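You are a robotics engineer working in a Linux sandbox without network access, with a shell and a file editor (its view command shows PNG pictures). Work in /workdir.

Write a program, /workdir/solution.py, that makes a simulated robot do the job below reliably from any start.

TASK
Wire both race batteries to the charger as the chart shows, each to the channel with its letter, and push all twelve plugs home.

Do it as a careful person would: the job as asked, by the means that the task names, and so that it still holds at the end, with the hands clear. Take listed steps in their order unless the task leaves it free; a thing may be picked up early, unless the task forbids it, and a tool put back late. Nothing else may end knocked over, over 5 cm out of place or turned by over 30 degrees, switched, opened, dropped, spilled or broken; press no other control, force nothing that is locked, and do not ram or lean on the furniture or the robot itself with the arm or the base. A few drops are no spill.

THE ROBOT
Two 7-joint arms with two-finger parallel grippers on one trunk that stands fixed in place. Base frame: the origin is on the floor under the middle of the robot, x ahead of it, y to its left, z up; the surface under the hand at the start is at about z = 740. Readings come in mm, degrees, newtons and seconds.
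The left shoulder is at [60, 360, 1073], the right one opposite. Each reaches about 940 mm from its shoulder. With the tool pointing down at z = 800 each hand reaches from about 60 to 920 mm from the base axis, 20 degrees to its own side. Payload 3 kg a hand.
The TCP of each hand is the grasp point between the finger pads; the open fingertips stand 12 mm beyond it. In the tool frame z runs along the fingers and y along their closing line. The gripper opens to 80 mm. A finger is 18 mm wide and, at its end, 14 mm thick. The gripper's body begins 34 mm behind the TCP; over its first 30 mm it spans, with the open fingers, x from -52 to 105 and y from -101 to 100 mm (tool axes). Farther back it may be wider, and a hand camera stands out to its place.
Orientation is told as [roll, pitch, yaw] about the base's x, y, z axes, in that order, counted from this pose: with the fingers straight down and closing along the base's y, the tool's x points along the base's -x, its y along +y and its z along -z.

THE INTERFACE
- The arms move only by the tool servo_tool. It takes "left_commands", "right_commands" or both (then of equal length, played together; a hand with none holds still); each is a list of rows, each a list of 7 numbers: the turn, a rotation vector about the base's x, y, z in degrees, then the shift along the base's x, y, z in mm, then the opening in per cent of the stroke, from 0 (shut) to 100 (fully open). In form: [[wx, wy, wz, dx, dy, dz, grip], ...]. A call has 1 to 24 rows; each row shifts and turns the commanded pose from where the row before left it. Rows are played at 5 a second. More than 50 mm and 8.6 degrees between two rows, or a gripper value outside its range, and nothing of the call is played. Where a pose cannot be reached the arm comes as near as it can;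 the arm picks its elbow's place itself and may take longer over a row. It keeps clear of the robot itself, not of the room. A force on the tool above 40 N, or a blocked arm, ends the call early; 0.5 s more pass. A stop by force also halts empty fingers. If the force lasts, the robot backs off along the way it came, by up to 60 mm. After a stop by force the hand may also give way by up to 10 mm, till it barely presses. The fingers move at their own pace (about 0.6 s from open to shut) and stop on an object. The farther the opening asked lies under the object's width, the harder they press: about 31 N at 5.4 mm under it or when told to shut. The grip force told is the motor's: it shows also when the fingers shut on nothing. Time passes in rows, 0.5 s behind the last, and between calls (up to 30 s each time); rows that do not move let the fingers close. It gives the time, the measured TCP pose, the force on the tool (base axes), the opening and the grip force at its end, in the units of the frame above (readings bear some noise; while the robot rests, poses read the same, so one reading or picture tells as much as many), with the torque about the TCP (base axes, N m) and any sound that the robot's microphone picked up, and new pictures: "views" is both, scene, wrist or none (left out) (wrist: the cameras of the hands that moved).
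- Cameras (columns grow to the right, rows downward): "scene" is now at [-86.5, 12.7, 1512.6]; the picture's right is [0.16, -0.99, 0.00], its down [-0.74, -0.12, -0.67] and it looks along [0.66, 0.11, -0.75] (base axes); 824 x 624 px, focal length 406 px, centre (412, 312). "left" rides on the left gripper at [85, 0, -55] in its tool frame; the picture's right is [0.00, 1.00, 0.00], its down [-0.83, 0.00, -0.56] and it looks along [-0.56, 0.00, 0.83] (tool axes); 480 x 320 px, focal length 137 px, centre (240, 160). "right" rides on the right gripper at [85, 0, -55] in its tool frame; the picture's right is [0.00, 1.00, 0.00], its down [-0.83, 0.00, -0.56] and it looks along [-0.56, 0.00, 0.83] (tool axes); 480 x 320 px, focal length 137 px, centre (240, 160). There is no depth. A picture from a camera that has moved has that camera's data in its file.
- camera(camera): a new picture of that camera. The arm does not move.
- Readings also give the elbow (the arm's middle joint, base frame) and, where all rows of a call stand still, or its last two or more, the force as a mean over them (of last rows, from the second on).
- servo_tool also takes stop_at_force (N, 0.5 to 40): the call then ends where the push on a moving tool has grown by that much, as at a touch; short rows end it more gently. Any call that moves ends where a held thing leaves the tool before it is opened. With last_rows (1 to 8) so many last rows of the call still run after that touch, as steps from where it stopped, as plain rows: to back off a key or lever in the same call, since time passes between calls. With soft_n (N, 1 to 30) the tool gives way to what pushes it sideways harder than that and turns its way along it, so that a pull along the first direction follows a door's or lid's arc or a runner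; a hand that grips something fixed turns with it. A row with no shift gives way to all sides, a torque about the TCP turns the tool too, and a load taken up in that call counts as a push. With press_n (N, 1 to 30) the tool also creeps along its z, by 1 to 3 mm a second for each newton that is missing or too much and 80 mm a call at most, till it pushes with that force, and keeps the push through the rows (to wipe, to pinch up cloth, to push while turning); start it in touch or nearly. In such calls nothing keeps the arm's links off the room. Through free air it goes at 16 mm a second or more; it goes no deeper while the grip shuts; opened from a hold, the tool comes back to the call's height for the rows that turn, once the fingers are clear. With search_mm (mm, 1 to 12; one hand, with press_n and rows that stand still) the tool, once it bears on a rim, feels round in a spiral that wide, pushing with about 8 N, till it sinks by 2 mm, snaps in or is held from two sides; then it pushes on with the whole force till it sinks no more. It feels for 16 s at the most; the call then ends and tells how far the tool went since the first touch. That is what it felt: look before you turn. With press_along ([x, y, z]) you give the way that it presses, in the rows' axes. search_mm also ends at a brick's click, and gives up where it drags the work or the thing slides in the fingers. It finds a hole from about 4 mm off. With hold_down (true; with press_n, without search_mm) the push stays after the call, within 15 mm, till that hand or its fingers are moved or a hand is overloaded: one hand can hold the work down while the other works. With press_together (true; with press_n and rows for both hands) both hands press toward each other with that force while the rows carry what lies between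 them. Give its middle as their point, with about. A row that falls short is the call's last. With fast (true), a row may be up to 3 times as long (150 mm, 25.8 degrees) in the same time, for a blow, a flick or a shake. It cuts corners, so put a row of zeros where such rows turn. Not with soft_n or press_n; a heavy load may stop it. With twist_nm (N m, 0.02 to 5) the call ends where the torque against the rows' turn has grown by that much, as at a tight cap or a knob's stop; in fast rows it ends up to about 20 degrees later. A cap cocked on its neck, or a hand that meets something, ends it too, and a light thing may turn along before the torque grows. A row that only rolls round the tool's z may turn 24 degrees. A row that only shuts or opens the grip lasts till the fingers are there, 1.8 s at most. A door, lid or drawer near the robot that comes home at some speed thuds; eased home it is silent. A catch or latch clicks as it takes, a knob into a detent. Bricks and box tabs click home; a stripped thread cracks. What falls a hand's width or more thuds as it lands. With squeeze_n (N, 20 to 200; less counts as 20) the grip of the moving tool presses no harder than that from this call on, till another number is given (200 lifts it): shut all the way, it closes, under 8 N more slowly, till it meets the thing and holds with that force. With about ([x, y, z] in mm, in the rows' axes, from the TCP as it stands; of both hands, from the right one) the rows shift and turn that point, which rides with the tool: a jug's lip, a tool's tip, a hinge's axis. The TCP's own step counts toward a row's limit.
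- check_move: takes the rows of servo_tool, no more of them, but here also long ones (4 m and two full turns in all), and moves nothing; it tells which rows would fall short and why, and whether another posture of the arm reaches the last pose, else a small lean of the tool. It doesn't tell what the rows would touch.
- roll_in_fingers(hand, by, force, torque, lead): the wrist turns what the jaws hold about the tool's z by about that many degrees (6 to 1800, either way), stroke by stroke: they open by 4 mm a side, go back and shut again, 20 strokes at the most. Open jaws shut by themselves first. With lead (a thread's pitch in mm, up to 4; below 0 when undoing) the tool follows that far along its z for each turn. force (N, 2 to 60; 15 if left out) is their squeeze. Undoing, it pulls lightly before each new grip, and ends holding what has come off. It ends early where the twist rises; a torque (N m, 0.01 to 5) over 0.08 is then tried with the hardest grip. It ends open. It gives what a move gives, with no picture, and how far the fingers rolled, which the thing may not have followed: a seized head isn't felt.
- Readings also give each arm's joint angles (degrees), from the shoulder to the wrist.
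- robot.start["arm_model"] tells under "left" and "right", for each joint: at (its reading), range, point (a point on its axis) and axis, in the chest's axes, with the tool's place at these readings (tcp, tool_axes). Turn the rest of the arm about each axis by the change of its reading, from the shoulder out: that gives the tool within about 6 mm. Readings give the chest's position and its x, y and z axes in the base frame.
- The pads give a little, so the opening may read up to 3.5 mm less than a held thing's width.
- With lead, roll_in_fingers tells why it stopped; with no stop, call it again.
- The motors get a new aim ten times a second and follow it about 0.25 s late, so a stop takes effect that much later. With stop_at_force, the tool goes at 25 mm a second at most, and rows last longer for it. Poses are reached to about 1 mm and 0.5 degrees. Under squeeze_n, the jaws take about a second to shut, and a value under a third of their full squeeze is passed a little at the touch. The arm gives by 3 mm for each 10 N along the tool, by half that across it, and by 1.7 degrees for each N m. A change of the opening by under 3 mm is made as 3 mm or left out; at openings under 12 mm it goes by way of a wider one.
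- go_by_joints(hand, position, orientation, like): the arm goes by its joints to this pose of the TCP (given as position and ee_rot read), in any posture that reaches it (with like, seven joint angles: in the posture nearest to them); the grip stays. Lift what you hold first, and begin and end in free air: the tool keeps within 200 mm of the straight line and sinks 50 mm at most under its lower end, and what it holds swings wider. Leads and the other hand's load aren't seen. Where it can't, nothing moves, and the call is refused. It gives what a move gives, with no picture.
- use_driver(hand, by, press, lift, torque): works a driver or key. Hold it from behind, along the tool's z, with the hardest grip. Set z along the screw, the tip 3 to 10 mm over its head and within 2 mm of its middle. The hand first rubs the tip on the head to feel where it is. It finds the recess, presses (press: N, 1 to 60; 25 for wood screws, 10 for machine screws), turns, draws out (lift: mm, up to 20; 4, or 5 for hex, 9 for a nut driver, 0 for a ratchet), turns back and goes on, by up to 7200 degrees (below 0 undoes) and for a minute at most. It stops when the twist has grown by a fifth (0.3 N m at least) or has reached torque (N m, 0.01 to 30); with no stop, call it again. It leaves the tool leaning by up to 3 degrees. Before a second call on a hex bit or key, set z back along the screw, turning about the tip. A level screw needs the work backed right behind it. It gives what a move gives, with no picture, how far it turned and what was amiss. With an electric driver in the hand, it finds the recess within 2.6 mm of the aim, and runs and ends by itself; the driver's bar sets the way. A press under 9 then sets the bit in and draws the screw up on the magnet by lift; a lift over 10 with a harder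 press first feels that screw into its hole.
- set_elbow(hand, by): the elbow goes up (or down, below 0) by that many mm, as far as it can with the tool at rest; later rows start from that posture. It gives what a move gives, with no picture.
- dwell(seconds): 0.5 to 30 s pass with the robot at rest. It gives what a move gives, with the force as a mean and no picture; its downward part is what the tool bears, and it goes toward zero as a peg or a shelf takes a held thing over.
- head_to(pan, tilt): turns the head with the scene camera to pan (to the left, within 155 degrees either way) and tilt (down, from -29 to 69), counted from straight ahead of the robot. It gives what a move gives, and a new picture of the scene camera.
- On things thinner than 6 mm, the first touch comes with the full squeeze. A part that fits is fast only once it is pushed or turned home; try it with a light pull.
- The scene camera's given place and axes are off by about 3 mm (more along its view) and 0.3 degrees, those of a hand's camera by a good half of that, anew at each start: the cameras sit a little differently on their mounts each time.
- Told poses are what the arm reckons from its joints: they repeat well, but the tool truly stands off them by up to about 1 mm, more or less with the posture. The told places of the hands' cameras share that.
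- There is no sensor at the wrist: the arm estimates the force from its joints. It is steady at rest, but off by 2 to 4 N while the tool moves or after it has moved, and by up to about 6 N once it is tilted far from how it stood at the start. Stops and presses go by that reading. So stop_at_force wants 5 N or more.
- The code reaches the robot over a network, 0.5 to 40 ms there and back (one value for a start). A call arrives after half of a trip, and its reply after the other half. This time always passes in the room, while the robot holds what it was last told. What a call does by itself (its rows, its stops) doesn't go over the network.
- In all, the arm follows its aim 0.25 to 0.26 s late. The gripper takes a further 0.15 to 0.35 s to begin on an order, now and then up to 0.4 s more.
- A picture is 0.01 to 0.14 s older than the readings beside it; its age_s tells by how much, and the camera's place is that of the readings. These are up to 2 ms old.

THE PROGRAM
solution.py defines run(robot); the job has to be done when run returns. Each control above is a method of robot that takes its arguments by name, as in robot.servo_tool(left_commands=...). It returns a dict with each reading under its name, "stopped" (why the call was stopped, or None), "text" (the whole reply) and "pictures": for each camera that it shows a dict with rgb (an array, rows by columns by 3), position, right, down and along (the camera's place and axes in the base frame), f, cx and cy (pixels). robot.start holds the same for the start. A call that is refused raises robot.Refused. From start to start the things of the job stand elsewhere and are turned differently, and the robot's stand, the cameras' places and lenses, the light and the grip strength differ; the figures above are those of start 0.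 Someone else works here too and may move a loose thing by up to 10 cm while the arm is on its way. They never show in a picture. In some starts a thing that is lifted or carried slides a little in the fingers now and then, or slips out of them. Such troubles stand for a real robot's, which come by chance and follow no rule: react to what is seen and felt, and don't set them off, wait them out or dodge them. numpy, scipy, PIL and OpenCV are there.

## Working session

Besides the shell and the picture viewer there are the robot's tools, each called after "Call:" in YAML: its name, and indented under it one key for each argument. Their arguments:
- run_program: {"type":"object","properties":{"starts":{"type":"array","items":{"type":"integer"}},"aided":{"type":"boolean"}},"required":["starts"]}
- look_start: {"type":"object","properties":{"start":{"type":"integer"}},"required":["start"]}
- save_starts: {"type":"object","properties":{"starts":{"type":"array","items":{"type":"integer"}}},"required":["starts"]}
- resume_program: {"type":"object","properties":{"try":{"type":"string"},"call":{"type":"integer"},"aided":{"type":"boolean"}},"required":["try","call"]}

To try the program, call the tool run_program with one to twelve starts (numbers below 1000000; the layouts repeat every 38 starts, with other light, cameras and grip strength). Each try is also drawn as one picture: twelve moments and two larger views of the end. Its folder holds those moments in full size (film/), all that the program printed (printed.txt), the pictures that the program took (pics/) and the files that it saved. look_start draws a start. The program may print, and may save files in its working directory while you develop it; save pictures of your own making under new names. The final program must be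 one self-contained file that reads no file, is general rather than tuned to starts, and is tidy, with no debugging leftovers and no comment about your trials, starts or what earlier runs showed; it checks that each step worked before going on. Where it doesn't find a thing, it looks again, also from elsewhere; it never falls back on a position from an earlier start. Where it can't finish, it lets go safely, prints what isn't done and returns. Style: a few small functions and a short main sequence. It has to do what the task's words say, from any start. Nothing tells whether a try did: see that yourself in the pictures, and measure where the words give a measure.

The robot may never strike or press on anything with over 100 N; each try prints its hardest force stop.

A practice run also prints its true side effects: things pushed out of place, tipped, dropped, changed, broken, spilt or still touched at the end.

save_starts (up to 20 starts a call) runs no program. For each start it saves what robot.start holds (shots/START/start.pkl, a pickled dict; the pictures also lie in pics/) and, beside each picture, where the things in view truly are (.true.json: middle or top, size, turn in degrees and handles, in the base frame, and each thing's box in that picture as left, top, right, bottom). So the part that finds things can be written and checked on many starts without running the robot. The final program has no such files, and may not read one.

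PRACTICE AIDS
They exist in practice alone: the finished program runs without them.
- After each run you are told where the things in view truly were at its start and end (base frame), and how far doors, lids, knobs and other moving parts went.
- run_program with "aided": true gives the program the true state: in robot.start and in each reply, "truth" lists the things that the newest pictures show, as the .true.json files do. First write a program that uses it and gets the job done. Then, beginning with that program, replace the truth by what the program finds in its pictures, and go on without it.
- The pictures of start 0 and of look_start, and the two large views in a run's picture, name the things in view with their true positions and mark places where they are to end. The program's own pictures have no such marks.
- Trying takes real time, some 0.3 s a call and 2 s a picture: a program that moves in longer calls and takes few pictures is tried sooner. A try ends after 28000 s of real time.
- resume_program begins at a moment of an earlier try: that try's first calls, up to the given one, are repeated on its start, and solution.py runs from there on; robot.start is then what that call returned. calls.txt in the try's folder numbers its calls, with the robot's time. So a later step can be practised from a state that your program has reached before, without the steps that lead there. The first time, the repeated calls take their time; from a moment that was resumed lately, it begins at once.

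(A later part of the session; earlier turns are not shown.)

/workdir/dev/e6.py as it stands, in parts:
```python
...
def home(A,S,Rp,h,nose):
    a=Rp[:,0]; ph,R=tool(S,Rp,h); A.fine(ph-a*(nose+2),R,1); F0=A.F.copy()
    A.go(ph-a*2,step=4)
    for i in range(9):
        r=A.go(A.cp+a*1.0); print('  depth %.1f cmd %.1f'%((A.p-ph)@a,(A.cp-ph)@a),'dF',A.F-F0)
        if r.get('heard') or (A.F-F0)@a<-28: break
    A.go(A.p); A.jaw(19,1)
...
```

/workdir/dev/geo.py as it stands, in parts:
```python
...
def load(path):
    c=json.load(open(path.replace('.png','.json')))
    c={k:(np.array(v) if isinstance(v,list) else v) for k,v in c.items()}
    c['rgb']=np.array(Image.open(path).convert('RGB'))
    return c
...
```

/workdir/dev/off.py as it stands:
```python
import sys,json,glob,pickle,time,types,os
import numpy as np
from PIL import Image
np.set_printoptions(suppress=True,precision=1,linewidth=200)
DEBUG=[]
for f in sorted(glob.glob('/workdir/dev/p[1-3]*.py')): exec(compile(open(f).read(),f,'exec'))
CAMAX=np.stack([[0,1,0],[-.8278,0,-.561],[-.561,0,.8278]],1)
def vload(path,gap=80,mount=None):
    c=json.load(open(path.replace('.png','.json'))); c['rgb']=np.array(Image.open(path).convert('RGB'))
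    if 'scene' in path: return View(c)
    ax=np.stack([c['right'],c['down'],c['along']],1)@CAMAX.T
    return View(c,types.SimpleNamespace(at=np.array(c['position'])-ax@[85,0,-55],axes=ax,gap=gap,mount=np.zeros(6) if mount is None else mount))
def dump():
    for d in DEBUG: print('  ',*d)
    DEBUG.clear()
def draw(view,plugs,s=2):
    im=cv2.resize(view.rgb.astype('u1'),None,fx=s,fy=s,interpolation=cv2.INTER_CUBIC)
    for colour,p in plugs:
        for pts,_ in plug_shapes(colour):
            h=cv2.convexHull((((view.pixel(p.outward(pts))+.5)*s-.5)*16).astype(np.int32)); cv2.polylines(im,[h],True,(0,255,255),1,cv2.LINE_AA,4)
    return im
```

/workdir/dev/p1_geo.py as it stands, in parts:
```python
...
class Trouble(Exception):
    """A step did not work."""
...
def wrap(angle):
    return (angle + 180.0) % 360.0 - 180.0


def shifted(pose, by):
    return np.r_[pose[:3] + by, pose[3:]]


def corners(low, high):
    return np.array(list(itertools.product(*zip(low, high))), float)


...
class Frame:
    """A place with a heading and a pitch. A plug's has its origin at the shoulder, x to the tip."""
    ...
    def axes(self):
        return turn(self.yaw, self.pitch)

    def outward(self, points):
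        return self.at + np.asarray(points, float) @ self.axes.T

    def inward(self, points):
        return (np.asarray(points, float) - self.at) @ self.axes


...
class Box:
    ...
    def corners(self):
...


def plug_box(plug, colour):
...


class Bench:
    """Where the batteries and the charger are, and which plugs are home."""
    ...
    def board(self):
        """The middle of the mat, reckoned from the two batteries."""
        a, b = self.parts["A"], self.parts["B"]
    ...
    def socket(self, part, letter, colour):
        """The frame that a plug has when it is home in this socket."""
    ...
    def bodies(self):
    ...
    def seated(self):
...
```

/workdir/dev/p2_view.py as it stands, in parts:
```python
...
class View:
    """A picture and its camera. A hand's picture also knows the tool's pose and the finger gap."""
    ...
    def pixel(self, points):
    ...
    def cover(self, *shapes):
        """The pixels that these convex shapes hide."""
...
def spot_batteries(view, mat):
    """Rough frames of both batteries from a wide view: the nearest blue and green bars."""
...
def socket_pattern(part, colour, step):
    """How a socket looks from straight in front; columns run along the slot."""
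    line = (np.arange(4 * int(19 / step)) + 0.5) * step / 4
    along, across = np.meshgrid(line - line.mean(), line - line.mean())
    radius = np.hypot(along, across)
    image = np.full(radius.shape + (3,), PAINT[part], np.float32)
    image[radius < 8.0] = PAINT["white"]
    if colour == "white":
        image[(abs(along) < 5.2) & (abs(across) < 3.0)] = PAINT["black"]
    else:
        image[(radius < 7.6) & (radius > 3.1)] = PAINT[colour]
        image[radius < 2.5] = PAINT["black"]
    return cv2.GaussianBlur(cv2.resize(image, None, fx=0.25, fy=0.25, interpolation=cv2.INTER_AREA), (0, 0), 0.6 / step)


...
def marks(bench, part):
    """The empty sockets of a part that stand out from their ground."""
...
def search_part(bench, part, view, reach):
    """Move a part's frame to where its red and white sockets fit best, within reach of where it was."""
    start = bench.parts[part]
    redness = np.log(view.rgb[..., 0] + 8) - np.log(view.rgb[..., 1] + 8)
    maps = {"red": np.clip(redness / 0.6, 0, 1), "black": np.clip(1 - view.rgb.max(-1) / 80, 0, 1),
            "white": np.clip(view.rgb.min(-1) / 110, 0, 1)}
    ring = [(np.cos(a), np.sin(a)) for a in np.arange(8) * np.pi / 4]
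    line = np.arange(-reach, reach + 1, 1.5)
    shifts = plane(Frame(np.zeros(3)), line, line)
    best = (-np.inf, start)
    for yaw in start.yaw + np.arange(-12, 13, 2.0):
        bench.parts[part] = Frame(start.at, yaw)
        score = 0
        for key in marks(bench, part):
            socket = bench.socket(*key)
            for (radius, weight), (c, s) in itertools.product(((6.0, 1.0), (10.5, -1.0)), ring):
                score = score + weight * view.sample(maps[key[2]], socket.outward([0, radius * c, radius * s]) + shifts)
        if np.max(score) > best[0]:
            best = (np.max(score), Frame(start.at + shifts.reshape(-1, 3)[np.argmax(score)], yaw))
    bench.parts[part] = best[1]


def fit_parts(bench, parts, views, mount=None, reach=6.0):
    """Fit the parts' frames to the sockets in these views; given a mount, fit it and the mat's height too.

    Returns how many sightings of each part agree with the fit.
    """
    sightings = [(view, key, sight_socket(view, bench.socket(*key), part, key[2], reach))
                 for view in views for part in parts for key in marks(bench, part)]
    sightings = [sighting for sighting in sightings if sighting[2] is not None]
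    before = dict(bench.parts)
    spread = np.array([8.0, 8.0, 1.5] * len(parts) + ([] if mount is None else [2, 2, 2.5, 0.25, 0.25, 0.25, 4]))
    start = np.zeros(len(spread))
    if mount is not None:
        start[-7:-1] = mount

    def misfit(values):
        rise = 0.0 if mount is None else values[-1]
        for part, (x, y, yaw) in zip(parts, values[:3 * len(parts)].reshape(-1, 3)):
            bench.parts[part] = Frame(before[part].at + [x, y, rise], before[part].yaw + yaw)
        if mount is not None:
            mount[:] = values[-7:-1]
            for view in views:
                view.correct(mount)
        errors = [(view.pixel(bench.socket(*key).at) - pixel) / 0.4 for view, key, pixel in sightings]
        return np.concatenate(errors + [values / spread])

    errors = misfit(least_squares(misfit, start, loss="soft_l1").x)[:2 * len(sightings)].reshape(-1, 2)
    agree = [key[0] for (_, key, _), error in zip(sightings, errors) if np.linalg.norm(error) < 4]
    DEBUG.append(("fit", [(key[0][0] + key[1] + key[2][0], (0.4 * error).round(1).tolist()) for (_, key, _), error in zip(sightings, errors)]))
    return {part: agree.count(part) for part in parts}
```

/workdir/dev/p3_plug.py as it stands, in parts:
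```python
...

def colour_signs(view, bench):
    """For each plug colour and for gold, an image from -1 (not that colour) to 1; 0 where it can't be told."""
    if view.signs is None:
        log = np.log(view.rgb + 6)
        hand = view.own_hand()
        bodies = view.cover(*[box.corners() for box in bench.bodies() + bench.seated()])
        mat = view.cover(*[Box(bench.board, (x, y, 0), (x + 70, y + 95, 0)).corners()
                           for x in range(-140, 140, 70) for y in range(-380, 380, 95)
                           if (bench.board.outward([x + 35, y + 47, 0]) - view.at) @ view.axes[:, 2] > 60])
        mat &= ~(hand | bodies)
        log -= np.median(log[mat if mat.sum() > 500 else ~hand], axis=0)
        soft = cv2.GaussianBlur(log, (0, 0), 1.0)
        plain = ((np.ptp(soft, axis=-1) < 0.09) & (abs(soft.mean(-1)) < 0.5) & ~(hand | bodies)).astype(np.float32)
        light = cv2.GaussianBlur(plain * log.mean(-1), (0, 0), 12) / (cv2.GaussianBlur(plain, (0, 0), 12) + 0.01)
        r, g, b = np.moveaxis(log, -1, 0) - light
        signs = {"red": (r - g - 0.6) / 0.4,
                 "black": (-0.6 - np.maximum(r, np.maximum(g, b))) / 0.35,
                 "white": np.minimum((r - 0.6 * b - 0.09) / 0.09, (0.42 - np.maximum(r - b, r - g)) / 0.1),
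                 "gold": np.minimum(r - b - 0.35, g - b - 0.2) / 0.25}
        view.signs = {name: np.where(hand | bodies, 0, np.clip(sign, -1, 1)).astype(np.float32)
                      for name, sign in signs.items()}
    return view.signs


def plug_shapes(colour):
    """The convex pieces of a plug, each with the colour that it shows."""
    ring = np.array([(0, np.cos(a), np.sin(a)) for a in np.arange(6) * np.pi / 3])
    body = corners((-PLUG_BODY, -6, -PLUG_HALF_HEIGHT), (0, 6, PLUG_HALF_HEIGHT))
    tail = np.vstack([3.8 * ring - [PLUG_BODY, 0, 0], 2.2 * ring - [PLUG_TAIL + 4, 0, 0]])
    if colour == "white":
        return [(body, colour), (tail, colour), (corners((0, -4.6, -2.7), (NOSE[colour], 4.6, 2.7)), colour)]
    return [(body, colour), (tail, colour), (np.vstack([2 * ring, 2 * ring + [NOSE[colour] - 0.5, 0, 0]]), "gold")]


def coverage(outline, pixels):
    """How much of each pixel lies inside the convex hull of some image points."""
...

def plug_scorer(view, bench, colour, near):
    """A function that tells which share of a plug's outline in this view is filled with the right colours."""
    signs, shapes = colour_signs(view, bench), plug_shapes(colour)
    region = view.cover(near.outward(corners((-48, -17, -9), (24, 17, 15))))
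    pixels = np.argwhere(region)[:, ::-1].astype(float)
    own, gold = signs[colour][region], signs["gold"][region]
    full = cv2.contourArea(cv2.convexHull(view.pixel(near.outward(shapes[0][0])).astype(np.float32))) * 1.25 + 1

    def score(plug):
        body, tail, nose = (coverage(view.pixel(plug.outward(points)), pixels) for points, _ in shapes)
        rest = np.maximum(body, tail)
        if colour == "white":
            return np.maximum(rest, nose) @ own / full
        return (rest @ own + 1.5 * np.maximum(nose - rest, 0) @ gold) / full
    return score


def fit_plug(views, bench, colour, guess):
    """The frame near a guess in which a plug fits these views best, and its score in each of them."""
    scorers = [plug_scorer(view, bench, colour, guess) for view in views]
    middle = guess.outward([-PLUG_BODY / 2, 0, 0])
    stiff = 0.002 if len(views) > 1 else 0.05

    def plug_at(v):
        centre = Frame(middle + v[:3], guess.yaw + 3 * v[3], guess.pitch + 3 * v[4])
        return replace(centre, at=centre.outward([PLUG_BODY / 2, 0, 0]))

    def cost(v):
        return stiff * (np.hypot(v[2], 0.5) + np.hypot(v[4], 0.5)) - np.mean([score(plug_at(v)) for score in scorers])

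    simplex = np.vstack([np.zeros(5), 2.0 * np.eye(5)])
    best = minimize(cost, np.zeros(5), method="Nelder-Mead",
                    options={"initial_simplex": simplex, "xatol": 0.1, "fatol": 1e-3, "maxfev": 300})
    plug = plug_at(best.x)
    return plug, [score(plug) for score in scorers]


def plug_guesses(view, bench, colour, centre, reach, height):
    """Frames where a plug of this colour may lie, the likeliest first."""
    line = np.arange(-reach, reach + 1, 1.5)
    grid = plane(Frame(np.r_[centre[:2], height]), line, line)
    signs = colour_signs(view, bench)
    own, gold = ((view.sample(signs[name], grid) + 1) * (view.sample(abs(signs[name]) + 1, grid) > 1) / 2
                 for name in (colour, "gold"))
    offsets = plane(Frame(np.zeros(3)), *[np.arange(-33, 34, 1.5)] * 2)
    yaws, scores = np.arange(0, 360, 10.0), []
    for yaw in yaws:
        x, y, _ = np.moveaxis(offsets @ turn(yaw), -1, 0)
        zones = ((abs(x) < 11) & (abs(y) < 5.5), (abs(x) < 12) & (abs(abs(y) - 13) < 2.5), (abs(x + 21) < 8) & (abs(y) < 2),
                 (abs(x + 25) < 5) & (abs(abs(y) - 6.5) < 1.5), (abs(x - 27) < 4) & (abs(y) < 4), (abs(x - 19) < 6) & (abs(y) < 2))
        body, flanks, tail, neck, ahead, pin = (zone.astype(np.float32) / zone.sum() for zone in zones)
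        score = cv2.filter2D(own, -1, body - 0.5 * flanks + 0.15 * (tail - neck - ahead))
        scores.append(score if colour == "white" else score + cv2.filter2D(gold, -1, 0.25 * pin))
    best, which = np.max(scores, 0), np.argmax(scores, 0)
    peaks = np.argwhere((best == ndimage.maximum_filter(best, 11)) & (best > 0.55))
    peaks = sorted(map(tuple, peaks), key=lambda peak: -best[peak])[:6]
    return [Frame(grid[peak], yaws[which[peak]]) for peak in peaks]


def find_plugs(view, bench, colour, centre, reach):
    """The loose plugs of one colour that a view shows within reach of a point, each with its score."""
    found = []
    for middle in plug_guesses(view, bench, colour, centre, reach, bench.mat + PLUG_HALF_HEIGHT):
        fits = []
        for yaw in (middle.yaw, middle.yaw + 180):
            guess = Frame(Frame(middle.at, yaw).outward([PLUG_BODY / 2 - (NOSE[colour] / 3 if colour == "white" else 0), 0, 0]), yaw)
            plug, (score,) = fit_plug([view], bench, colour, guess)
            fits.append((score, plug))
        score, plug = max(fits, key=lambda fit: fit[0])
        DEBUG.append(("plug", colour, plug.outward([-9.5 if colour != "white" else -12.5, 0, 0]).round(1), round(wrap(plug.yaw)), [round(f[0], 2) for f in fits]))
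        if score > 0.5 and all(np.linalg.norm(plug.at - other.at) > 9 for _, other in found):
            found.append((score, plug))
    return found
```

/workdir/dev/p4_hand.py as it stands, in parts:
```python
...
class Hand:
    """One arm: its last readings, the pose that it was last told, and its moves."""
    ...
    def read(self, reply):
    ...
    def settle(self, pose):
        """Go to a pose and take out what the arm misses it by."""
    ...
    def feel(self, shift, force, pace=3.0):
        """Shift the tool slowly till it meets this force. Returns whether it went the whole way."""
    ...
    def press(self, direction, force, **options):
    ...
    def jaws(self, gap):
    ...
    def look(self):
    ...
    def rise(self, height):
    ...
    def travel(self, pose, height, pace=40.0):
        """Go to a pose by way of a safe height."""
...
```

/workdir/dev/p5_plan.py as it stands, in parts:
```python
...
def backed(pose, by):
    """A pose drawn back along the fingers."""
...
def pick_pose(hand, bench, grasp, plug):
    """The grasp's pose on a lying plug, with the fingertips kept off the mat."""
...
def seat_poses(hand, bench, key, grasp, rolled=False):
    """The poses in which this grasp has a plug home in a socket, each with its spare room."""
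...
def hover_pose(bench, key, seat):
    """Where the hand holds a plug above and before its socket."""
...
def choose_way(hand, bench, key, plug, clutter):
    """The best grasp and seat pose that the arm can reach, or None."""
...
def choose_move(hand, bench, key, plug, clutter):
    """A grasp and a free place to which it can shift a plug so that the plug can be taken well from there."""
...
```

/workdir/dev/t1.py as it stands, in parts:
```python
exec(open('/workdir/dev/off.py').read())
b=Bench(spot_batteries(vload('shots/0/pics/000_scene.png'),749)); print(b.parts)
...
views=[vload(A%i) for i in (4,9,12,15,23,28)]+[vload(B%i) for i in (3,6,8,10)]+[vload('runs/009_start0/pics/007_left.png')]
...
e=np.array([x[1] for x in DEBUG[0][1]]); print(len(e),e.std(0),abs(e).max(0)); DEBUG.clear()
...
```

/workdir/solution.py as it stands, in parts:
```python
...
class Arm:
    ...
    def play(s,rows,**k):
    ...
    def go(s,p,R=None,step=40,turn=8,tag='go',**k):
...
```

```bash
cd /workdir; cat > dev/p6_task.py <<'E'


# ---------------------------------------------------------------- looking

SURVEY = [(-60, 10, 95, 0, 0), (-50, 40, 75, 60, 0), (-40, 55, 65, 0, -20), (-25, 75, 60, 0, 0), (-50, 95, 75, -70, 0)]
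OUTLOOKS = [(0, 170, 105, -90, 20), (-50, 130, 105, 0, 20), (10, 270, 105, -90, 20), (40, 200, 105, 0, 10),
            (-20, 60, 105, -90, 25), (-130, 150, 105, -60, 25)]


def board_pose(hand, bench, x, y, z, yaw, pitch):
    """A pose given for the left hand in the board's frame, mirrored for the right."""
    return np.r_[bench.board.outward([x, hand.sign * y, z]), bench.board.yaw + hand.sign * yaw, pitch]


def park(hand):
    hand.travel(np.array([520.0, 430.0 * hand.sign, TABLE_HEIGHT + 220, -30.0 * hand.sign, 0]), TABLE_HEIGHT + 160)


def find_bench(robot):
    for pan, tilt in ((0, 45), (20, 45), (-20, 45), (0, 35), (0, 58)):
        view = View(robot.head_to(pan=pan, tilt=tilt)["pictures"]["scene"])
        batteries = spot_batteries(view, TABLE_HEIGHT + BOARD_THICKNESS)
        if batteries:
            bench = Bench(batteries)
            bench.parts["charger"] = Frame(bench.board.outward([33, 0, SOCKET_HEIGHT["charger"]]), bench.board.yaw)
            return bench
    raise Trouble("the batteries are not to be seen")


def survey(hand, bench):
    """Measure the batteries and the charger with this hand's camera, and the camera's place on the hand."""
    hand.grip, views = 100.0, []
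    parts = [part for part in bench.parts if marks(bench, part)]
    for pose in SURVEY:
        pose = board_pose(hand, bench, *pose)
        hand.travel(pose, bench.safe if bench.home or not views else 0)
        views.append(hand.look())
        if len(views) == 1 and not bench.home:
            for part in parts:
                search_part(bench, part, views[0], 32 if part == "charger" else 20)
    fit_parts(bench, parts, views, hand.mount, reach=8.0)
    seen = fit_parts(bench, parts, views, hand.mount, reach=4.0)
    note("survey", hand.clock, seen, hand.mount.round(2), {k: (v.at.round(1).tolist(), round(v.yaw, 1)) for k, v in bench.parts.items()})  #dbg
    if min(seen.values()) < 2:
        raise Trouble("the sockets are not plainly seen")


def locate(hand, bench, key):
    """The loose plug that belongs in this socket, the view that shows it, and boxes round the other plugs."""
    colour = key[2]
    hand.grip = 100.0
    for outlook in OUTLOOKS:
        hand.travel(board_pose(hand, bench, *outlook), bench.safe)
        view = hand.look()
        centre = bench.board.outward([-20, hand.sign * 160, 0])
        loose = {name: find_plugs(view, bench, name, centre, 240) for name in COLOURS}
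        show(view, loose, hand)  #dbg
        plugs = [plug for _, plug in sorted(loose[colour], key=lambda found: -found[0])]
        if key[0] == "charger" and len(plugs) > 1 and hand.sign * plugs[0].inward(plugs[1].at)[1] < 0:
            plugs[:2] = plugs[1::-1]
        if plugs:
            return plugs[0], view, [plug_box(plug, name) for name in COLOURS for _, plug in loose[name] if plug is not plugs[0]]
    raise Trouble(f"no loose {colour} plug is to be seen")


# ---------------------------------------------------------------- handling plugs

def holding(hand):
    return hand.grip == 0 and 8.5 < hand.gap < 12.8


def check_held(hand):
    if not holding(hand):
        raise Trouble(f"the fingers hold no plug (gap {hand.gap} mm)")


def hold_charger(helper, bench, key):
    """Press the charger down, as near to this socket as leaves room for the other hand."""
    charger = bench.parts["charger"]
    y = np.clip(CHANNEL_SOCKETS[key[1]][key[2]] + 128 * helper.sign, -100, 100)
    helper.grip = 0.0
    helper.travel(np.r_[charger.outward([40, y, CHARGER_BOX[1][2] + 24]), charger.yaw - 90 * helper.sign, -45], bench.safe + 30)
    if helper.feel(-18 * UP, 6.0):
        raise Trouble("the charger's top was not felt")
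    helper.press(-UP, 22.0, hold_down=True)
    note("hold", helper.clock, helper.at, helper.force)  #dbg


def take(hand, bench, colour, plug, view, grasp):
    """Look at a plug again from close by, grip it and lift it. Returns the pose in which it was gripped."""
    hand.grip = 55.0
    hand.travel(shifted(pick_pose(hand, bench, grasp, plug), 50 * UP), bench.safe)
    close = hand.look()
    plug, scores = fit_plug([view, close], bench, colour, plug)
    note("take", hand.clock, grasp, plug.outward([-9.5 if colour != "white" else -12.5, 0, 0]).round(1), round(wrap(plug.yaw)), round(plug.pitch), np.round(scores, 2))  #dbg
    show(close, {colour: [(scores[1], plug)]}, hand)  #dbg
    if scores[1] < 0.4:
        raise Trouble("the plug is not where it was seen")
    pick = pick_pose(hand, bench, grasp, plug)
    hand.grip = PICK_GAP / 0.8
    hand.settle(shifted(pick, 14 * UP))
    hand.feel(-14 * UP, 8.0, pace=5.0)
    hand.jaws(0)
    note("   gripped", hand.clock, hand.gap, (hand.at - pick[:3]).round(1))  #dbg
    check_held(hand)
    hand.move(shifted(hand.aim, 30 * UP), pace=15.0)
    check_held(hand)
    return pick


def lay_down(hand, bench, pose):
    hand.travel(shifted(pose, 12 * UP), bench.mat + 80, pace=25.0)
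    hand.feel(-12 * UP, 6.0, pace=5.0)
    hand.jaws(PICK_GAP)
    hand.rise(bench.safe)


def push_home(hand, axis, nose, seat):
    """Push the held plug along the axis till it clicks. If it does not, draw it out again."""
    ready = shifted(seat, -(nose + 3) * axis)
    hand.settle(ready)
    check_held(hand)
    hand.clicked, rest = False, hand.force
    hand.feel(nose * axis, 12.0)
    note("   entered", hand.clock, "depth", round((hand.at - seat[:3]) @ axis + nose, 1), (hand.at - seat[:3]).round(1), (hand.force - rest).round(1))  #dbg
    if not hand.clicked and (hand.at - seat[:3]) @ axis + nose < 2.8:
        hand.press(axis, 9.0, search_mm=5.0)
        note("   searched", hand.clock, "depth", round((hand.at - seat[:3]) @ axis + nose, 1), (hand.at - seat[:3]).round(1), (hand.force - rest).round(1))  #dbg
    for _ in range(10):
        if hand.clicked or (rest - hand.force) @ axis > 26:
            break
        hand.play([shifted(hand.aim, 1.5 * axis)])
    note("   pushed", hand.clock, hand.clicked, (hand.at - seat[:3]).round(1), (hand.force - rest).round(1), hand.gap)  #dbg
    hand.move(shifted(hand.aim, hand.at - hand.aim[:3] - (0 if hand.clicked else nose + 8) * axis), pace=5.0)
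    return hand.clicked


def insert(hand, bench, key, grasp, seat):
    """Carry the held plug to its socket, push it home and let go."""
    seats = [seat]
    if key[0] != "charger" and key[2] == "white":
        across = [pose for _, pose in sorted(seat_poses(hand, bench, key, grasp, rolled=True), key=lambda seat: -seat[0])]
        seats = across[:1] + seats if hand.gap < 10.5 else seats + across[:1]
    for seat in seats:
        hover = hover_pose(bench, key, seat)
        lifted = shifted(hand.aim, UP * max(bench.mat + 75 - hand.aim[2], 0))
        ahead = min(0.0, -15 - bench.board.inward(lifted[:3])[0])
        hand.move(lifted, shifted(lifted, ahead * bench.board.axes[:, 0]), hover, pace=25.0)
        check_held(hand)
        hand.look()  #dbg
        if key[0] == "charger":
            hand.move(shifted(hover, -45 * UP), pace=20.0, stop_at_force=None) if False else hand.move(shifted(hover, -45 * UP), pace=20.0)
        if push_home(hand, bench.socket(*key).axes[:, 0], NOSE[key[2]], seat):
            bench.home.add(key)
            hand.jaws(RELEASE_GAP)
            away = backed(hand.aim, 30)
            hand.move(away, shifted(away, UP * max(bench.safe - away[2], 0)), pace=20.0)
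            return
    raise Trouble("the plug did not click home")


def try_plug(hand, bench, key):
    """Put a plug home; or, where it lies too awkwardly for that, shift it to a better place."""
    plug, view, clutter = locate(hand, bench, key)
    way = choose_way(hand, bench, key, plug, clutter)
    move = None if way else choose_move(hand, bench, key, plug, clutter)
    note("plan", key, way, move)  #dbg
    if not (way or move):
        raise Trouble("the plug lies where it cannot be gripped")
    grasp, goal = way or move
    pick = take(hand, bench, key[2], plug, view, grasp)
    try:
        insert(hand, bench, key, grasp, goal) if way else lay_down(hand, bench, goal)
    except Trouble:
        if holding(hand):
            lay_down(hand, bench, pick)
        raise


def connect(hand, helper, bench, key):
    for _ in range(4):
        try:
            if key[0] == "charger":
                hold_charger(helper, bench, key)
            try_plug(hand, bench, key)
        except Trouble as trouble:
            print(f"{key[2]} plug of {key[1]}: {trouble}")
            hand.jaws(PICK_GAP)
        if key[0] == "charger":
            park(helper)
        if key in bench.home:
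            return


ORDER = {"A": ("white", "black", "red"), "B": ("red", "white", "black")}


def run(robot):
    left, right = Hand(robot, "left"), Hand(robot, "right")
    park(left)
    park(right)
    bench = find_bench(robot)
    for letter, hand, helper in (("A", left, right), ("B", right, left)):
        if letter not in OPT.get("sides", "AB"): continue  #dbg
        survey(hand, bench)
        for key in OPT.get(letter) or [(part, letter, colour) for colour in ORDER[letter] for part in ("charger", letter)]:
            connect(hand, helper, bench, key)
        park(hand)
    robot.camera(camera="scene")  #dbg
    print("home:", len(bench.home), sorted(bench.home))
E
sed -i 's/            hand.move(shifted(hover, -45 \* UP), pace=20.0, stop_at_force=None) if False else hand.move/            hand.move/' dev/p6_task.py
python3 - <<'E'
p='/workdir/dev/p2_view.py'; s=open(p).read()
import re
s=s.replace('''for (_, key, _), error in zip(sightings, errors)]))\n''','''for (_, key, _), error in zip(sightings, errors)]))  #dbg\n''')
s=s.replace("np.arange(-12, 13, 2.0)","np.arange(-6, 7, 2.0)")
open(p,'w').write(s)
p='/workdir/dev/p3_plug.py'; s=open(p).read()
s=s.replace('''[round(f[0], 2) for f in fits]))\n''','''[round(f[0], 2) for f in fits]))  #dbg\n''')
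s=s.replace('''        bodies = view.cover(*[box.corners() for box in bench.bodies() + bench.seated()])
''','''        bodies = view.cover(*[box.corners() for box in bench.bodies() + bench.seated()]) | ~on_table(view, bench)
''')
s=s.replace('''        mat = view.cover(*[Box(bench.board, (x, y, 0), (x + 70, y + 95, 0)).corners()
                           for x in range(-140, 140, 70) for y in range(-380, 380, 95)
                           if (bench.board.outward([x + 35, y + 47, 0]) - view.at) @ view.axes[:, 2] > 60])
        mat &= ~(hand | bodies)
''','''        mat = on_board(view, bench, (-140, -380), (140, 380)) & ~(hand | bodies)
''').replace("~on_table(view, bench)","~on_board(view, bench, (-215, -460), (168, 460))")
s=s.replace('''def colour_signs(''','''def on_board(view, bench, low, high):
    """The pixels whose rays meet the mat's plane between these bounds."""
    rows, columns = np.indices(view.rgb.shape[:2])
    rays = np.dstack([columns - view.centre[0], rows - view.centre[1], np.full(rows.shape, view.f)]) @ view.axes.T
    points = bench.board.inward(view.at + rays * (view.at[2] - bench.mat) / np.maximum(-rays[..., 2:], 1e-3))
    return np.all((points[..., :2] > low) & (points[..., :2] < high), axis=-1)


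def colour_signs(''')
s=s.replace('''    if colour == "white":
        return [(body, colour), (tail, colour), (corners((0, -4.6, -2.7), (NOSE[colour], 4.6, 2.7)), colour)]
    return [(body, colour), (tail, colour), (np.vstack([2 * ring, 2 * ring + [NOSE[colour] - 0.5, 0, 0]]), "gold")]
''','''    cable = np.vstack([1.6 * ring - [PLUG_TAIL, 0, 0], 1.6 * ring - [PLUG_TAIL + 15, 0, 0]])
    if colour == "white":
        return body, tail, cable, corners((0, -4.6, -2.7), (NOSE[colour], 4.6, 2.7))
    return body, tail, cable, np.vstack([2 * ring, 2 * ring + [NOSE[colour] - 0.5, 0, 0]])
''').replace('''"""The convex pieces of a plug, each with the colour that it shows."""''','''"""The convex pieces of a plug: body, tail, a stub of cable and nose."""''')
s=s.replace("2.2 * ring - [PLUG_TAIL + 4, 0, 0]","2.4 * ring - [PLUG_TAIL, 0, 0]")
s=s.replace("corners((-48, -17, -9), (24, 17, 15))","corners((-56, -17, -9), (24, 17, 15))").replace("shapes[0][0]","shapes[0]")
s=s.replace('''        body, tail, nose = (coverage(view.pixel(plug.outward(points)), pixels) for points, _ in shapes)
        rest = np.maximum(body, tail)''','''        body, tail, cable, nose = (coverage(view.pixel(plug.outward(points)), pixels) for points in shapes)
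        rest = np.maximum(np.maximum(body, tail), 0.7 * cable)''')
open(p,'w').write(s)
p='/workdir/dev/off.py'; s=open(p).read()
s=s.replace("for pts,_ in plug_shapes","for pts in plug_shapes")
open(p,'w').write(s)
E
cat > dev/dbg.py <<'E'


# ---------------------------------------------------------------- development aids
import pickle
from PIL import Image
np.set_printoptions(suppress=True, precision=1, linewidth=250)
DEBUG, OPT, COUNT, STATE = [], {}, [0], {}
def note(*a): print(*a, flush=True)
def show(view, loose, hand):
    s = 2; im = cv2.resize(view.rgb.astype('u1'), None, fx=s, fy=s, interpolation=cv2.INTER_CUBIC)
    truth = [t for t in STATE.get('truth') or [] if t['name'].endswith('plug')]
    out = []
    for colour, found in loose.items():
        for score, p in found:
            for pts in plug_shapes(colour):
                h = cv2.convexHull((((view.pixel(p.outward(pts)) + .5) * s - .5) * 16).astype(np.int32)); cv2.polylines(im, [h], True, (0, 255, 255), 1, cv2.LINE_AA, 4)
            c = p.outward([-9.5 if colour != 'white' else -12.5, 0, 0]); rel = STATE['bench'].board.inward(c)
            txt = '%s %.2f (%.0f %.0f %.0f) h%.0f p%.0f' % (colour[0], score, *rel, wrap(p.yaw), p.pitch)
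            T = [t for t in truth if colour in t['name']]
            if T:
                t = min(T, key=lambda t: np.linalg.norm(c - t['centre'])); e = c - t['centre']
                txt += ' e(%.0f %.0f %.0f)' % tuple(e)
            out.append(txt)
    COUNT[0] += 1; note('  see#%d' % COUNT[0], hand.clock, ' | '.join(out))
    Image.fromarray(im).save('see%03d.jpg' % COUNT[0], quality=85)
    v = View.__new__(View); v.__dict__.update(view.__dict__); v.rgb = view.rgb.astype('u1'); v.signs = None
    b = STATE['bench']
    pickle.dump(dict(view=v.__dict__, parts={k: (f.at, f.yaw) for k, f in b.parts.items()}, home=set(b.home), sign=hand.sign, truth=truth), open('see%03d.pkl' % COUNT[0], 'wb'))
    DEBUG.clear()
class Spy:
    def __init__(s, robot): s.r = robot; s.start = robot.start; s.Refused = robot.Refused
    def __getattr__(s, name):
        def call(**k):
            r = getattr(s.r, name)(**k)
            if name == 'camera': STATE['truth'] = r.get('truth')
            return r
        return call
_init = Bench.__init__
def _keep(self, parts): _init(self, parts); STATE['bench'] = self
Bench.__init__ = _keep
_run = run
def run(robot):
    key = tuple(robot.start['left_position']) + tuple(robot.start['right_position'])
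    for k, o in OPTIONS:
        if k is None or np.abs(np.subtract(k, key)).max() < 0.6: OPT.update(o)
    note('options', OPT)
    _run(Spy(robot))
E
cat > dev/build.py <<'E'
"""python3 dev/build.py [final] ; options per start from dev/opts.py"""
import sys,glob,pickle,re
src=''.join(open(f).read() for f in sorted(glob.glob('/workdir/dev/p[1-9]_*.py')))
if sys.argv[1:]==['final']:
    src=''.join(l for l in src.splitlines(True) if '#dbg' not in l)
else:
    ns={}; exec(open('/workdir/dev/opts.py').read(),ns); O=[]
    for k,o in ns['OPTS'].items():
        if k is None: O.append((None,o)); continue
        s=pickle.load(open(f'/workdir/shots/{k%38}/start.pkl','rb')); O.append((tuple(s['left_position'])+tuple(s['right_position']),o))
    src+=open('/workdir/dev/dbg.py').read()+'OPTIONS = %r\n'%O
compile(src,'solution.py','exec'); open('/workdir/solution.py','w').write(src); print(len(src.splitlines()),'lines')
E
cat > dev/opts.py <<'E'
OPTS={1:{'sides':'A'},2:{'sides':'B'}}
E
python3 dev/build.py; python3 dev/t1.py
```

```text
948 lines
{'A': Frame(at=array([607.9, 126.6, 774. ]), yaw=np.float64(-0.9879365893365986), pitch=0.0), 'B': Frame(at=array([605.2, -34.9, 774. ]), yaw=np.float64(-0.9879365893365986), pitch=0.0)}
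{'A': Frame(at=array([615.4, 126.6, 774. ]), yaw=np.float64(-0.9879365893365986), pitch=0.0), 'B': Frame(at=array([608.2, -36.4, 774. ]), yaw=np.float64(-6.987936589336599), pitch=0.0), 'charger': Frame(at=array([729.3,  60.3, 781. ]), yaw=np.float64(-0.9879365893365986), pitch=0.0)} 0.15678024291992188
{'A': 22, 'B': 9, 'charger': 25} [ 0.2 -0.9 -0.1 -0.2  0.   0.1] {'A': Frame(at=array([615.1, 126.7, 773.9]), yaw=np.float64(-1.1992759953460586), pitch=0.0), 'B': Frame(at=array([611.6, -37. , 773.9]), yaw=np.float64(-1.326415510743364), pitch=0.0), 'charger': Frame(at=array([730.4,  60.5, 780.9]), yaw=np.float64(-1.2912707326521695), pitch=0.0)} 0.47074103355407715
{'A': 21, 'B': 12, 'charger': 25} [ 0.2 -0.9 -0.2 -0.2 -0.   0.1] {'A': Frame(at=array([615. , 126.6, 773.9]), yaw=np.float64(-1.2015131451410417), pitch=0.0), 'B': Frame(at=array([611.6, -37.1, 773.9]), yaw=np.float64(-1.071813207473925), pitch=0.0), 'charger': Frame(at=array([730.4,  60.5, 780.9]), yaw=np.float64(-1.3098907938854014), pitch=0.0)} 0.6722228527069092
59 [0.5 0.3] [1.7 0.6]
runs/004_start0/pics/004_left.png 2.406219005584717
   plug red [633.4 277.3 754.3] -91 [np.float64(0.79), np.float64(0.34)]
   plug red [591.3 277.9 754.3] -91 [np.float64(0.9), np.float64(0.36)]
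   plug black [789.7 273.1 754.3] -90 [np.float64(0.65), np.float64(0.2)]
   plug black [832.6 273.3 754.2] -91 [np.float64(0.49), np.float64(0.07)]
   plug black [787.1 432.3 754.4] 56 [np.float64(0.0), np.float64(-0.59)]
   plug black [833.2 319.4 754.3] 88 [np.float64(-0.55), np.float64(-0.62)]
   plug black [786.4 341.3 754.3] 95 [np.float64(-0.58), np.float64(-0.58)]
   plug black [824.9 412.1 754.4] 95 [np.float64(0.03), np.float64(0.0)]
   plug white [691.3 278.7 754.2] -89 [np.float64(0.54), np.float64(0.38)]
   plug white [735.5 278.6 754.3] -86 [np.float64(0.32), np.float64(0.23)]
   plug white [863.9 270.9 754.4] -76 [np.float64(0.22), np.float64(0.19)]
   plug white [780.2 447.2 754.3] -10 [np.float64(0.04), np.float64(0.0)]
   plug white [511.4 445.4 754.4] 86 [np.float64(0.25), np.float64(0.24)]
   plug white [727.5 453.7 754.3] 3 [np.float64(-0.37), np.float64(-0.34)]
runs/004_start0/pics/009_left.png 5.3064353466033936
   plug red [590.8 279.3 754.3] -91 [np.float64(0.73), np.float64(0.44)]
   plug red [632.6 278.3 754.2] -92 [np.float64(0.74), np.float64(0.49)]
   plug red [613.  283.5 754.4] -52 [np.float64(-0.55), np.float64(0.0)]
   plug red [598.3 282.8 754.4] 56 [np.float64(0.0), np.float64(-0.42)]
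   plug black [786.1 275.7 754.3] -90 [np.float64(0.78), np.float64(0.42)]
   plug black [827.8 275.3 754.3] -90 [np.float64(0.77), np.float64(0.39)]
   plug black [517.4 282.8 754.5] 86 [np.float64(1.13), np.float64(1.3)]
   plug black [508.4 170.6 754.3] -134 [np.float64(0.35), np.float64(0.3)]
   plug black [510.3 172.5 754.3] -133 [np.float64(0.29), np.float64(0.31)]
   plug black [520.3 285.3 754.5] 80 [np.float64(0.73), np.float64(0.68)]
   plug white [730.6 279.5 754.3] -91 [np.float64(0.76), np.float64(0.64)]
   plug white [688.6 280.4 754.3] -91 [np.float64(0.94), np.float64(0.78)]
   plug white [495.4 186.2 754.4] 7 [np.float64(0.16), np.float64(0.17)]
   plug white [885.  133.9 754.4] -31 [np.float64(0.0), np.float64(-0.12)]
runs/009_start0/pics/007_left.png 5.888821601867676
   plug red [591.  278.  754.3] -92 [np.float64(0.72), np.float64(0.27)]
   plug red [633.  277.1 754.3] -91 [np.float64(0.69), np.float64(0.42)]
   plug black [787.1 274.  754.3] -90 [np.float64(0.68), np.float64(0.16)]
   plug black [829.2 273.  754.3] -91 [np.float64(0.73), np.float64(0.22)]
   plug black [523.3  65.4 754.4] -101 [np.float64(0.53), np.float64(0.42)]
   plug black [514.9 212.  754.4] 82 [np.float64(0.83), np.float64(0.97)]
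   plug black [515.3 211.6 754.6] 76 [np.float64(0.8), np.float64(0.78)]
   plug black [515.  211.5 754.4] 76 [np.float64(0.84), np.float64(0.87)]
   plug white [689.1 278.5 754.3] -90 [np.float64(0.93), np.float64(0.83)]
   plug white [730.7 277.7 754.3] -89 [np.float64(0.6), np.float64(0.52)]
   plug white [486.   88.6 754.4] 36 [np.float64(0.11), np.float64(0.1)]
   plug white [586.5  53.2 754.4] 49 [np.float64(0.0), np.float64(0.0)]
   plug white [495.3  60.  754.4] 58 [np.float64(0.06), np.float64(0.04)]
runs/007_start0/pics/038_left.png 1.7585117816925049
   plug red [520.8 220.3 754.3] -154 [np.float64(0.69), np.float64(0.29)]
   plug black [788.2 273.4 754.5] -89 [np.float64(0.4), np.float64(0.22)]
   plug black [493.8 426.2 754.4] 161 [np.float64(0.24), np.float64(0.26)]
   plug black [831.  270.  754.3] -90 [np.float64(0.26), np.float64(0.08)]
   plug white [691.7 280.5 754.3] -89 [np.float64(0.46), np.float64(0.32)]
   plug white [734.2 278.3 754.3] -88 [np.float64(0.5), np.float64(0.34)]
   plug white [581.6 454.5 754.3] -175 [np.float64(-0.13), np.float64(-0.25)]
   plug white [834.3 448.7 754.3] -4 [np.float64(-0.06), np.float64(-0.1)]
   plug white [787.4 451.5 754.3] -1 [np.float64(-0.08), np.float64(-0.09)]
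   plug white [869.4 332.  754.3] -141 [np.float64(0.01), np.float64(0.01)]
```

```bash
cd /workdir; python3 - <<'E'
p='/workdir/dev/p3_plug.py'; s=open(p).read()
old=s[s.index("def plug_scorer"):s.index("def fit_plug")]
new='''def plug_scorer(view, bench, colour, near):
    """A function that tells which share of a plug's outline in this view is filled with the right colours.

    A patch of the colour that is much wider than a plug scores less.
    """
    signs, shapes = colour_signs(view, bench), plug_shapes(colour)
    region = view.cover(near.outward(corners((-56, -17, -9), (24, 17, 15))))
    pixels = np.argwhere(region)[:, ::-1].astype(float)
    own, gold = signs[colour][region], signs["gold"][region]
    full = cv2.contourArea(cv2.convexHull(view.pixel(near.outward(shapes[0])).astype(np.float32))) * 1.25 + 1
    spill = max(np.mean(own > 0) - 0.4, 0) * 4 if len(own) else 0

    def score(plug):
        body, tail, cable, nose = (coverage(view.pixel(plug.outward(points)), pixels) for points in shapes)
        rest = np.maximum(np.maximum(body, tail), 0.7 * cable)
        if colour == "white":
            return np.maximum(rest, nose) @ own / full - spill
        return (rest @ own + 1.5 * np.maximum(nose - rest, 0) @ gold) / full - spill
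    return score


'''
s=s.replace(old,new)
old=s[s.index("def find_plugs"):]
new='''def find_plugs(view, bench, colour, centre, reach):
    """The loose plugs of one colour that a view shows within reach of a point, each with its score."""
    found = []
    for middle in plug_guesses(view, bench, colour, centre, reach, bench.mat + PLUG_HALF_HEIGHT):
        shoulder = PLUG_BODY / 2 - (NOSE[colour] / 3 if colour == "white" else 0)
        guesses = [Frame(Frame(middle.at, yaw).outward([shoulder, 0, 0]), yaw) for yaw in (middle.yaw, middle.yaw + 180)]
        fits = [fit_plug([view], bench, colour, guess) for guess in guesses
                if plug_scorer(view, bench, colour, guess)(guess) > -0.1]
        if fits:
            plug, (score,) = max(fits, key=lambda fit: fit[1])
            DEBUG.append(("plug", colour, plug.outward([-9.5 if colour != "white" else -12.5, 0, 0]).round(1), round(wrap(plug.yaw)), np.round([f[1][0] for f in fits], 2).tolist()))  #dbg
            if score > 0.42 and all(np.linalg.norm(plug.at - other.at) > 9 for _, other in found):
                found.append((score, plug))
    return found
'''
s=s.replace(old,new)
open(p,'w').write(s)
E
python3 dev/t1.py | tail -n +6; cat > dev/opts.py <<'E'
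OPTS={1:{'sides':'A'},2:{'sides':'B'},4:{'sides':'A'},5:{'sides':'B'}}
E
python3 dev/build.py
```

```text
runs/004_start0/pics/004_left.png 1.8379878997802734
   plug red [633.4 277.3 754.3] -91 [0.79, 0.34]
   plug red [591.3 277.9 754.3] -91 [0.9, 0.36]
   plug black [789.7 273.1 754.3] -90 [0.65, 0.2]
   plug black [832.6 273.3 754.2] -91 [0.49, 0.07]
   plug white [691.3 278.7 754.2] -89 [0.54, 0.38]
   plug white [735.5 278.6 754.3] -86 [0.32, 0.23]
   plug white [863.9 270.9 754.4] -76 [0.22, 0.19]
   plug white [511.4 445.4 754.4] 86 [0.25, 0.24]
runs/004_start0/pics/009_left.png 3.502276659011841
   plug red [590.8 279.3 754.3] -91 [0.73, 0.44]
   plug red [632.6 278.3 754.2] -92 [0.74, 0.49]
   plug black [786.1 275.7 754.3] -90 [0.78, 0.42]
   plug black [827.8 275.3 754.3] -90 [0.77, 0.39]
   plug black [517.4 282.8 754.5] 86 [1.13, 1.3]
   plug black [508.4 170.6 754.3] -134 [0.35, 0.3]
   plug black [510.3 172.5 754.3] -133 [0.29, 0.31]
   plug black [520.3 285.3 754.5] 80 [0.73, 0.68]
   plug white [730.6 279.5 754.3] -91 [0.76, 0.64]
   plug white [688.6 280.4 754.3] -91 [0.94, 0.78]
runs/009_start0/pics/007_left.png 4.936594009399414
   plug red [591.  278.  754.3] -92 [0.72, 0.27]
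   plug red [633.  277.1 754.3] -91 [0.69, 0.42]
   plug black [787.1 274.  754.3] -90 [0.68, 0.16]
   plug black [829.2 273.  754.3] -91 [0.73, 0.22]
   plug black [523.3  65.4 754.4] -101 [0.53, 0.42]
   plug black [514.9 212.  754.4] 82 [0.83, 0.97]
   plug black [515.3 211.6 754.6] 76 [0.8, 0.78]
   plug black [515.  211.5 754.4] 76 [0.84, 0.87]
   plug white [689.1 278.5 754.3] -90 [0.93, 0.83]
   plug white [730.7 277.7 754.3] -89 [0.6, 0.52]
runs/007_start0/pics/038_left.png 1.3947484493255615
   plug red [520.8 220.3 754.3] -154 [0.69, 0.29]
   plug black [788.2 273.4 754.5] -89 [0.4, 0.22]
   plug black [493.8 426.2 754.4] 161 [0.24, 0.26]
   plug black [831.  270.  754.3] -90 [0.26, 0.08]
   plug white [691.7 280.5 754.3] -89 [0.46, 0.32]
   plug white [734.2 278.3 754.3] -88 [0.5, 0.34]
   plug white [787.4 451.5 754.3] -1 [-0.08, -0.09]
952 lines
```

```bash
cd /workdir; python3 - <<'E'
p='/workdir/dev/p3_plug.py'; s=open(p).read()
s=s.replace(" | ~on_board(view, bench, (-215, -460), (168, 460))","")
s=s.replace('''    peaks = np.argwhere((best == ndimage.maximum_filter(best, 11)) & (best > 0.55))
''','''    x, y, _ = np.moveaxis(bench.board.inward(grid), -1, 0)
    peaks = np.argwhere((best == ndimage.maximum_filter(best, 11)) & (best > 0.55) & (x > -215) & (x < 160) & (abs(y) < 430))
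''')
s=s.replace("max(np.mean(own > 0) - 0.4, 0) * 4","max(np.mean(own > 0) - 0.33, 0) * 4")
open(p,'w').write(s)
E
python3 dev/t1.py | tail -n +6; python3 dev/build.py
```

```text
runs/004_start0/pics/004_left.png 1.6458775997161865
   plug red [633.4 277.3 754.3] -91 [0.79, 0.34]
   plug red [591.3 277.9 754.3] -91 [0.9, 0.36]
   plug black [789.7 273.1 754.3] -90 [0.65, 0.2]
   plug black [832.6 273.3 754.2] -91 [0.49, 0.07]
   plug white [691.3 278.7 754.2] -89 [0.54, 0.38]
   plug white [735.5 278.6 754.3] -86 [0.32, 0.23]
   plug white [511.4 445.4 754.4] 86 [0.25, 0.24]
runs/004_start0/pics/009_left.png 3.2558889389038086
   plug red [590.8 279.3 754.3] -91 [0.73, 0.44]
   plug red [632.6 278.3 754.2] -92 [0.74, 0.49]
   plug black [786.1 275.7 754.3] -90 [0.78, 0.42]
   plug black [827.8 275.3 754.3] -90 [0.77, 0.39]
   plug black [472.5 129.6 754.5] -134 [0.58, 0.48]
   plug black [472.4 129.6 754.4] -134 [0.34, 0.5]
   plug black [484.8 142.5 754.4] -133 [0.45, 0.47]
   plug black [521.1 285.5 754.4] 80 [0.72, 0.67]
   plug white [730.6 279.5 754.3] -91 [0.76, 0.64]
   plug white [688.6 280.4 754.3] -91 [0.94, 0.78]
   plug white [492.  172.6 754.4] -149 [0.31, 0.26]
runs/009_start0/pics/007_left.png 3.9471280574798584
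   plug red [591.  278.  754.3] -92 [0.72, 0.27]
   plug red [633.  277.1 754.3] -91 [0.69, 0.42]
   plug black [787.1 274.  754.3] -90 [0.68, 0.16]
   plug black [829.2 273.  754.3] -91 [0.73, 0.22]
   plug black [523.7  66.  754.4] -101 [0.4, 0.11]
   plug black [497.6  81.  754.4] -136 [0.35, 0.24]
   plug black [516.4 191.6 754.5] -110 [0.66, 0.65]
   plug white [689.1 278.5 754.3] -90 [0.93, 0.83]
   plug white [730.7 277.7 754.3] -89 [0.6, 0.52]
runs/007_start0/pics/038_left.png 1.3508076667785645
   plug red [520.8 220.3 754.3] -154 [0.69, 0.29]
   plug black [788.2 273.4 754.5] -89 [0.4, 0.22]
   plug black [506.3 422.4 754.4] -32 [0.08, 0.03]
   plug black [831.  270.  754.3] -90 [0.26, 0.08]
   plug white [691.7 280.5 754.3] -89 [0.46, 0.32]
   plug white [734.2 278.3 754.3] -88 [0.5, 0.34]
   plug white [787.5 451.5 754.3] -1 [-0.08]
953 lines
```

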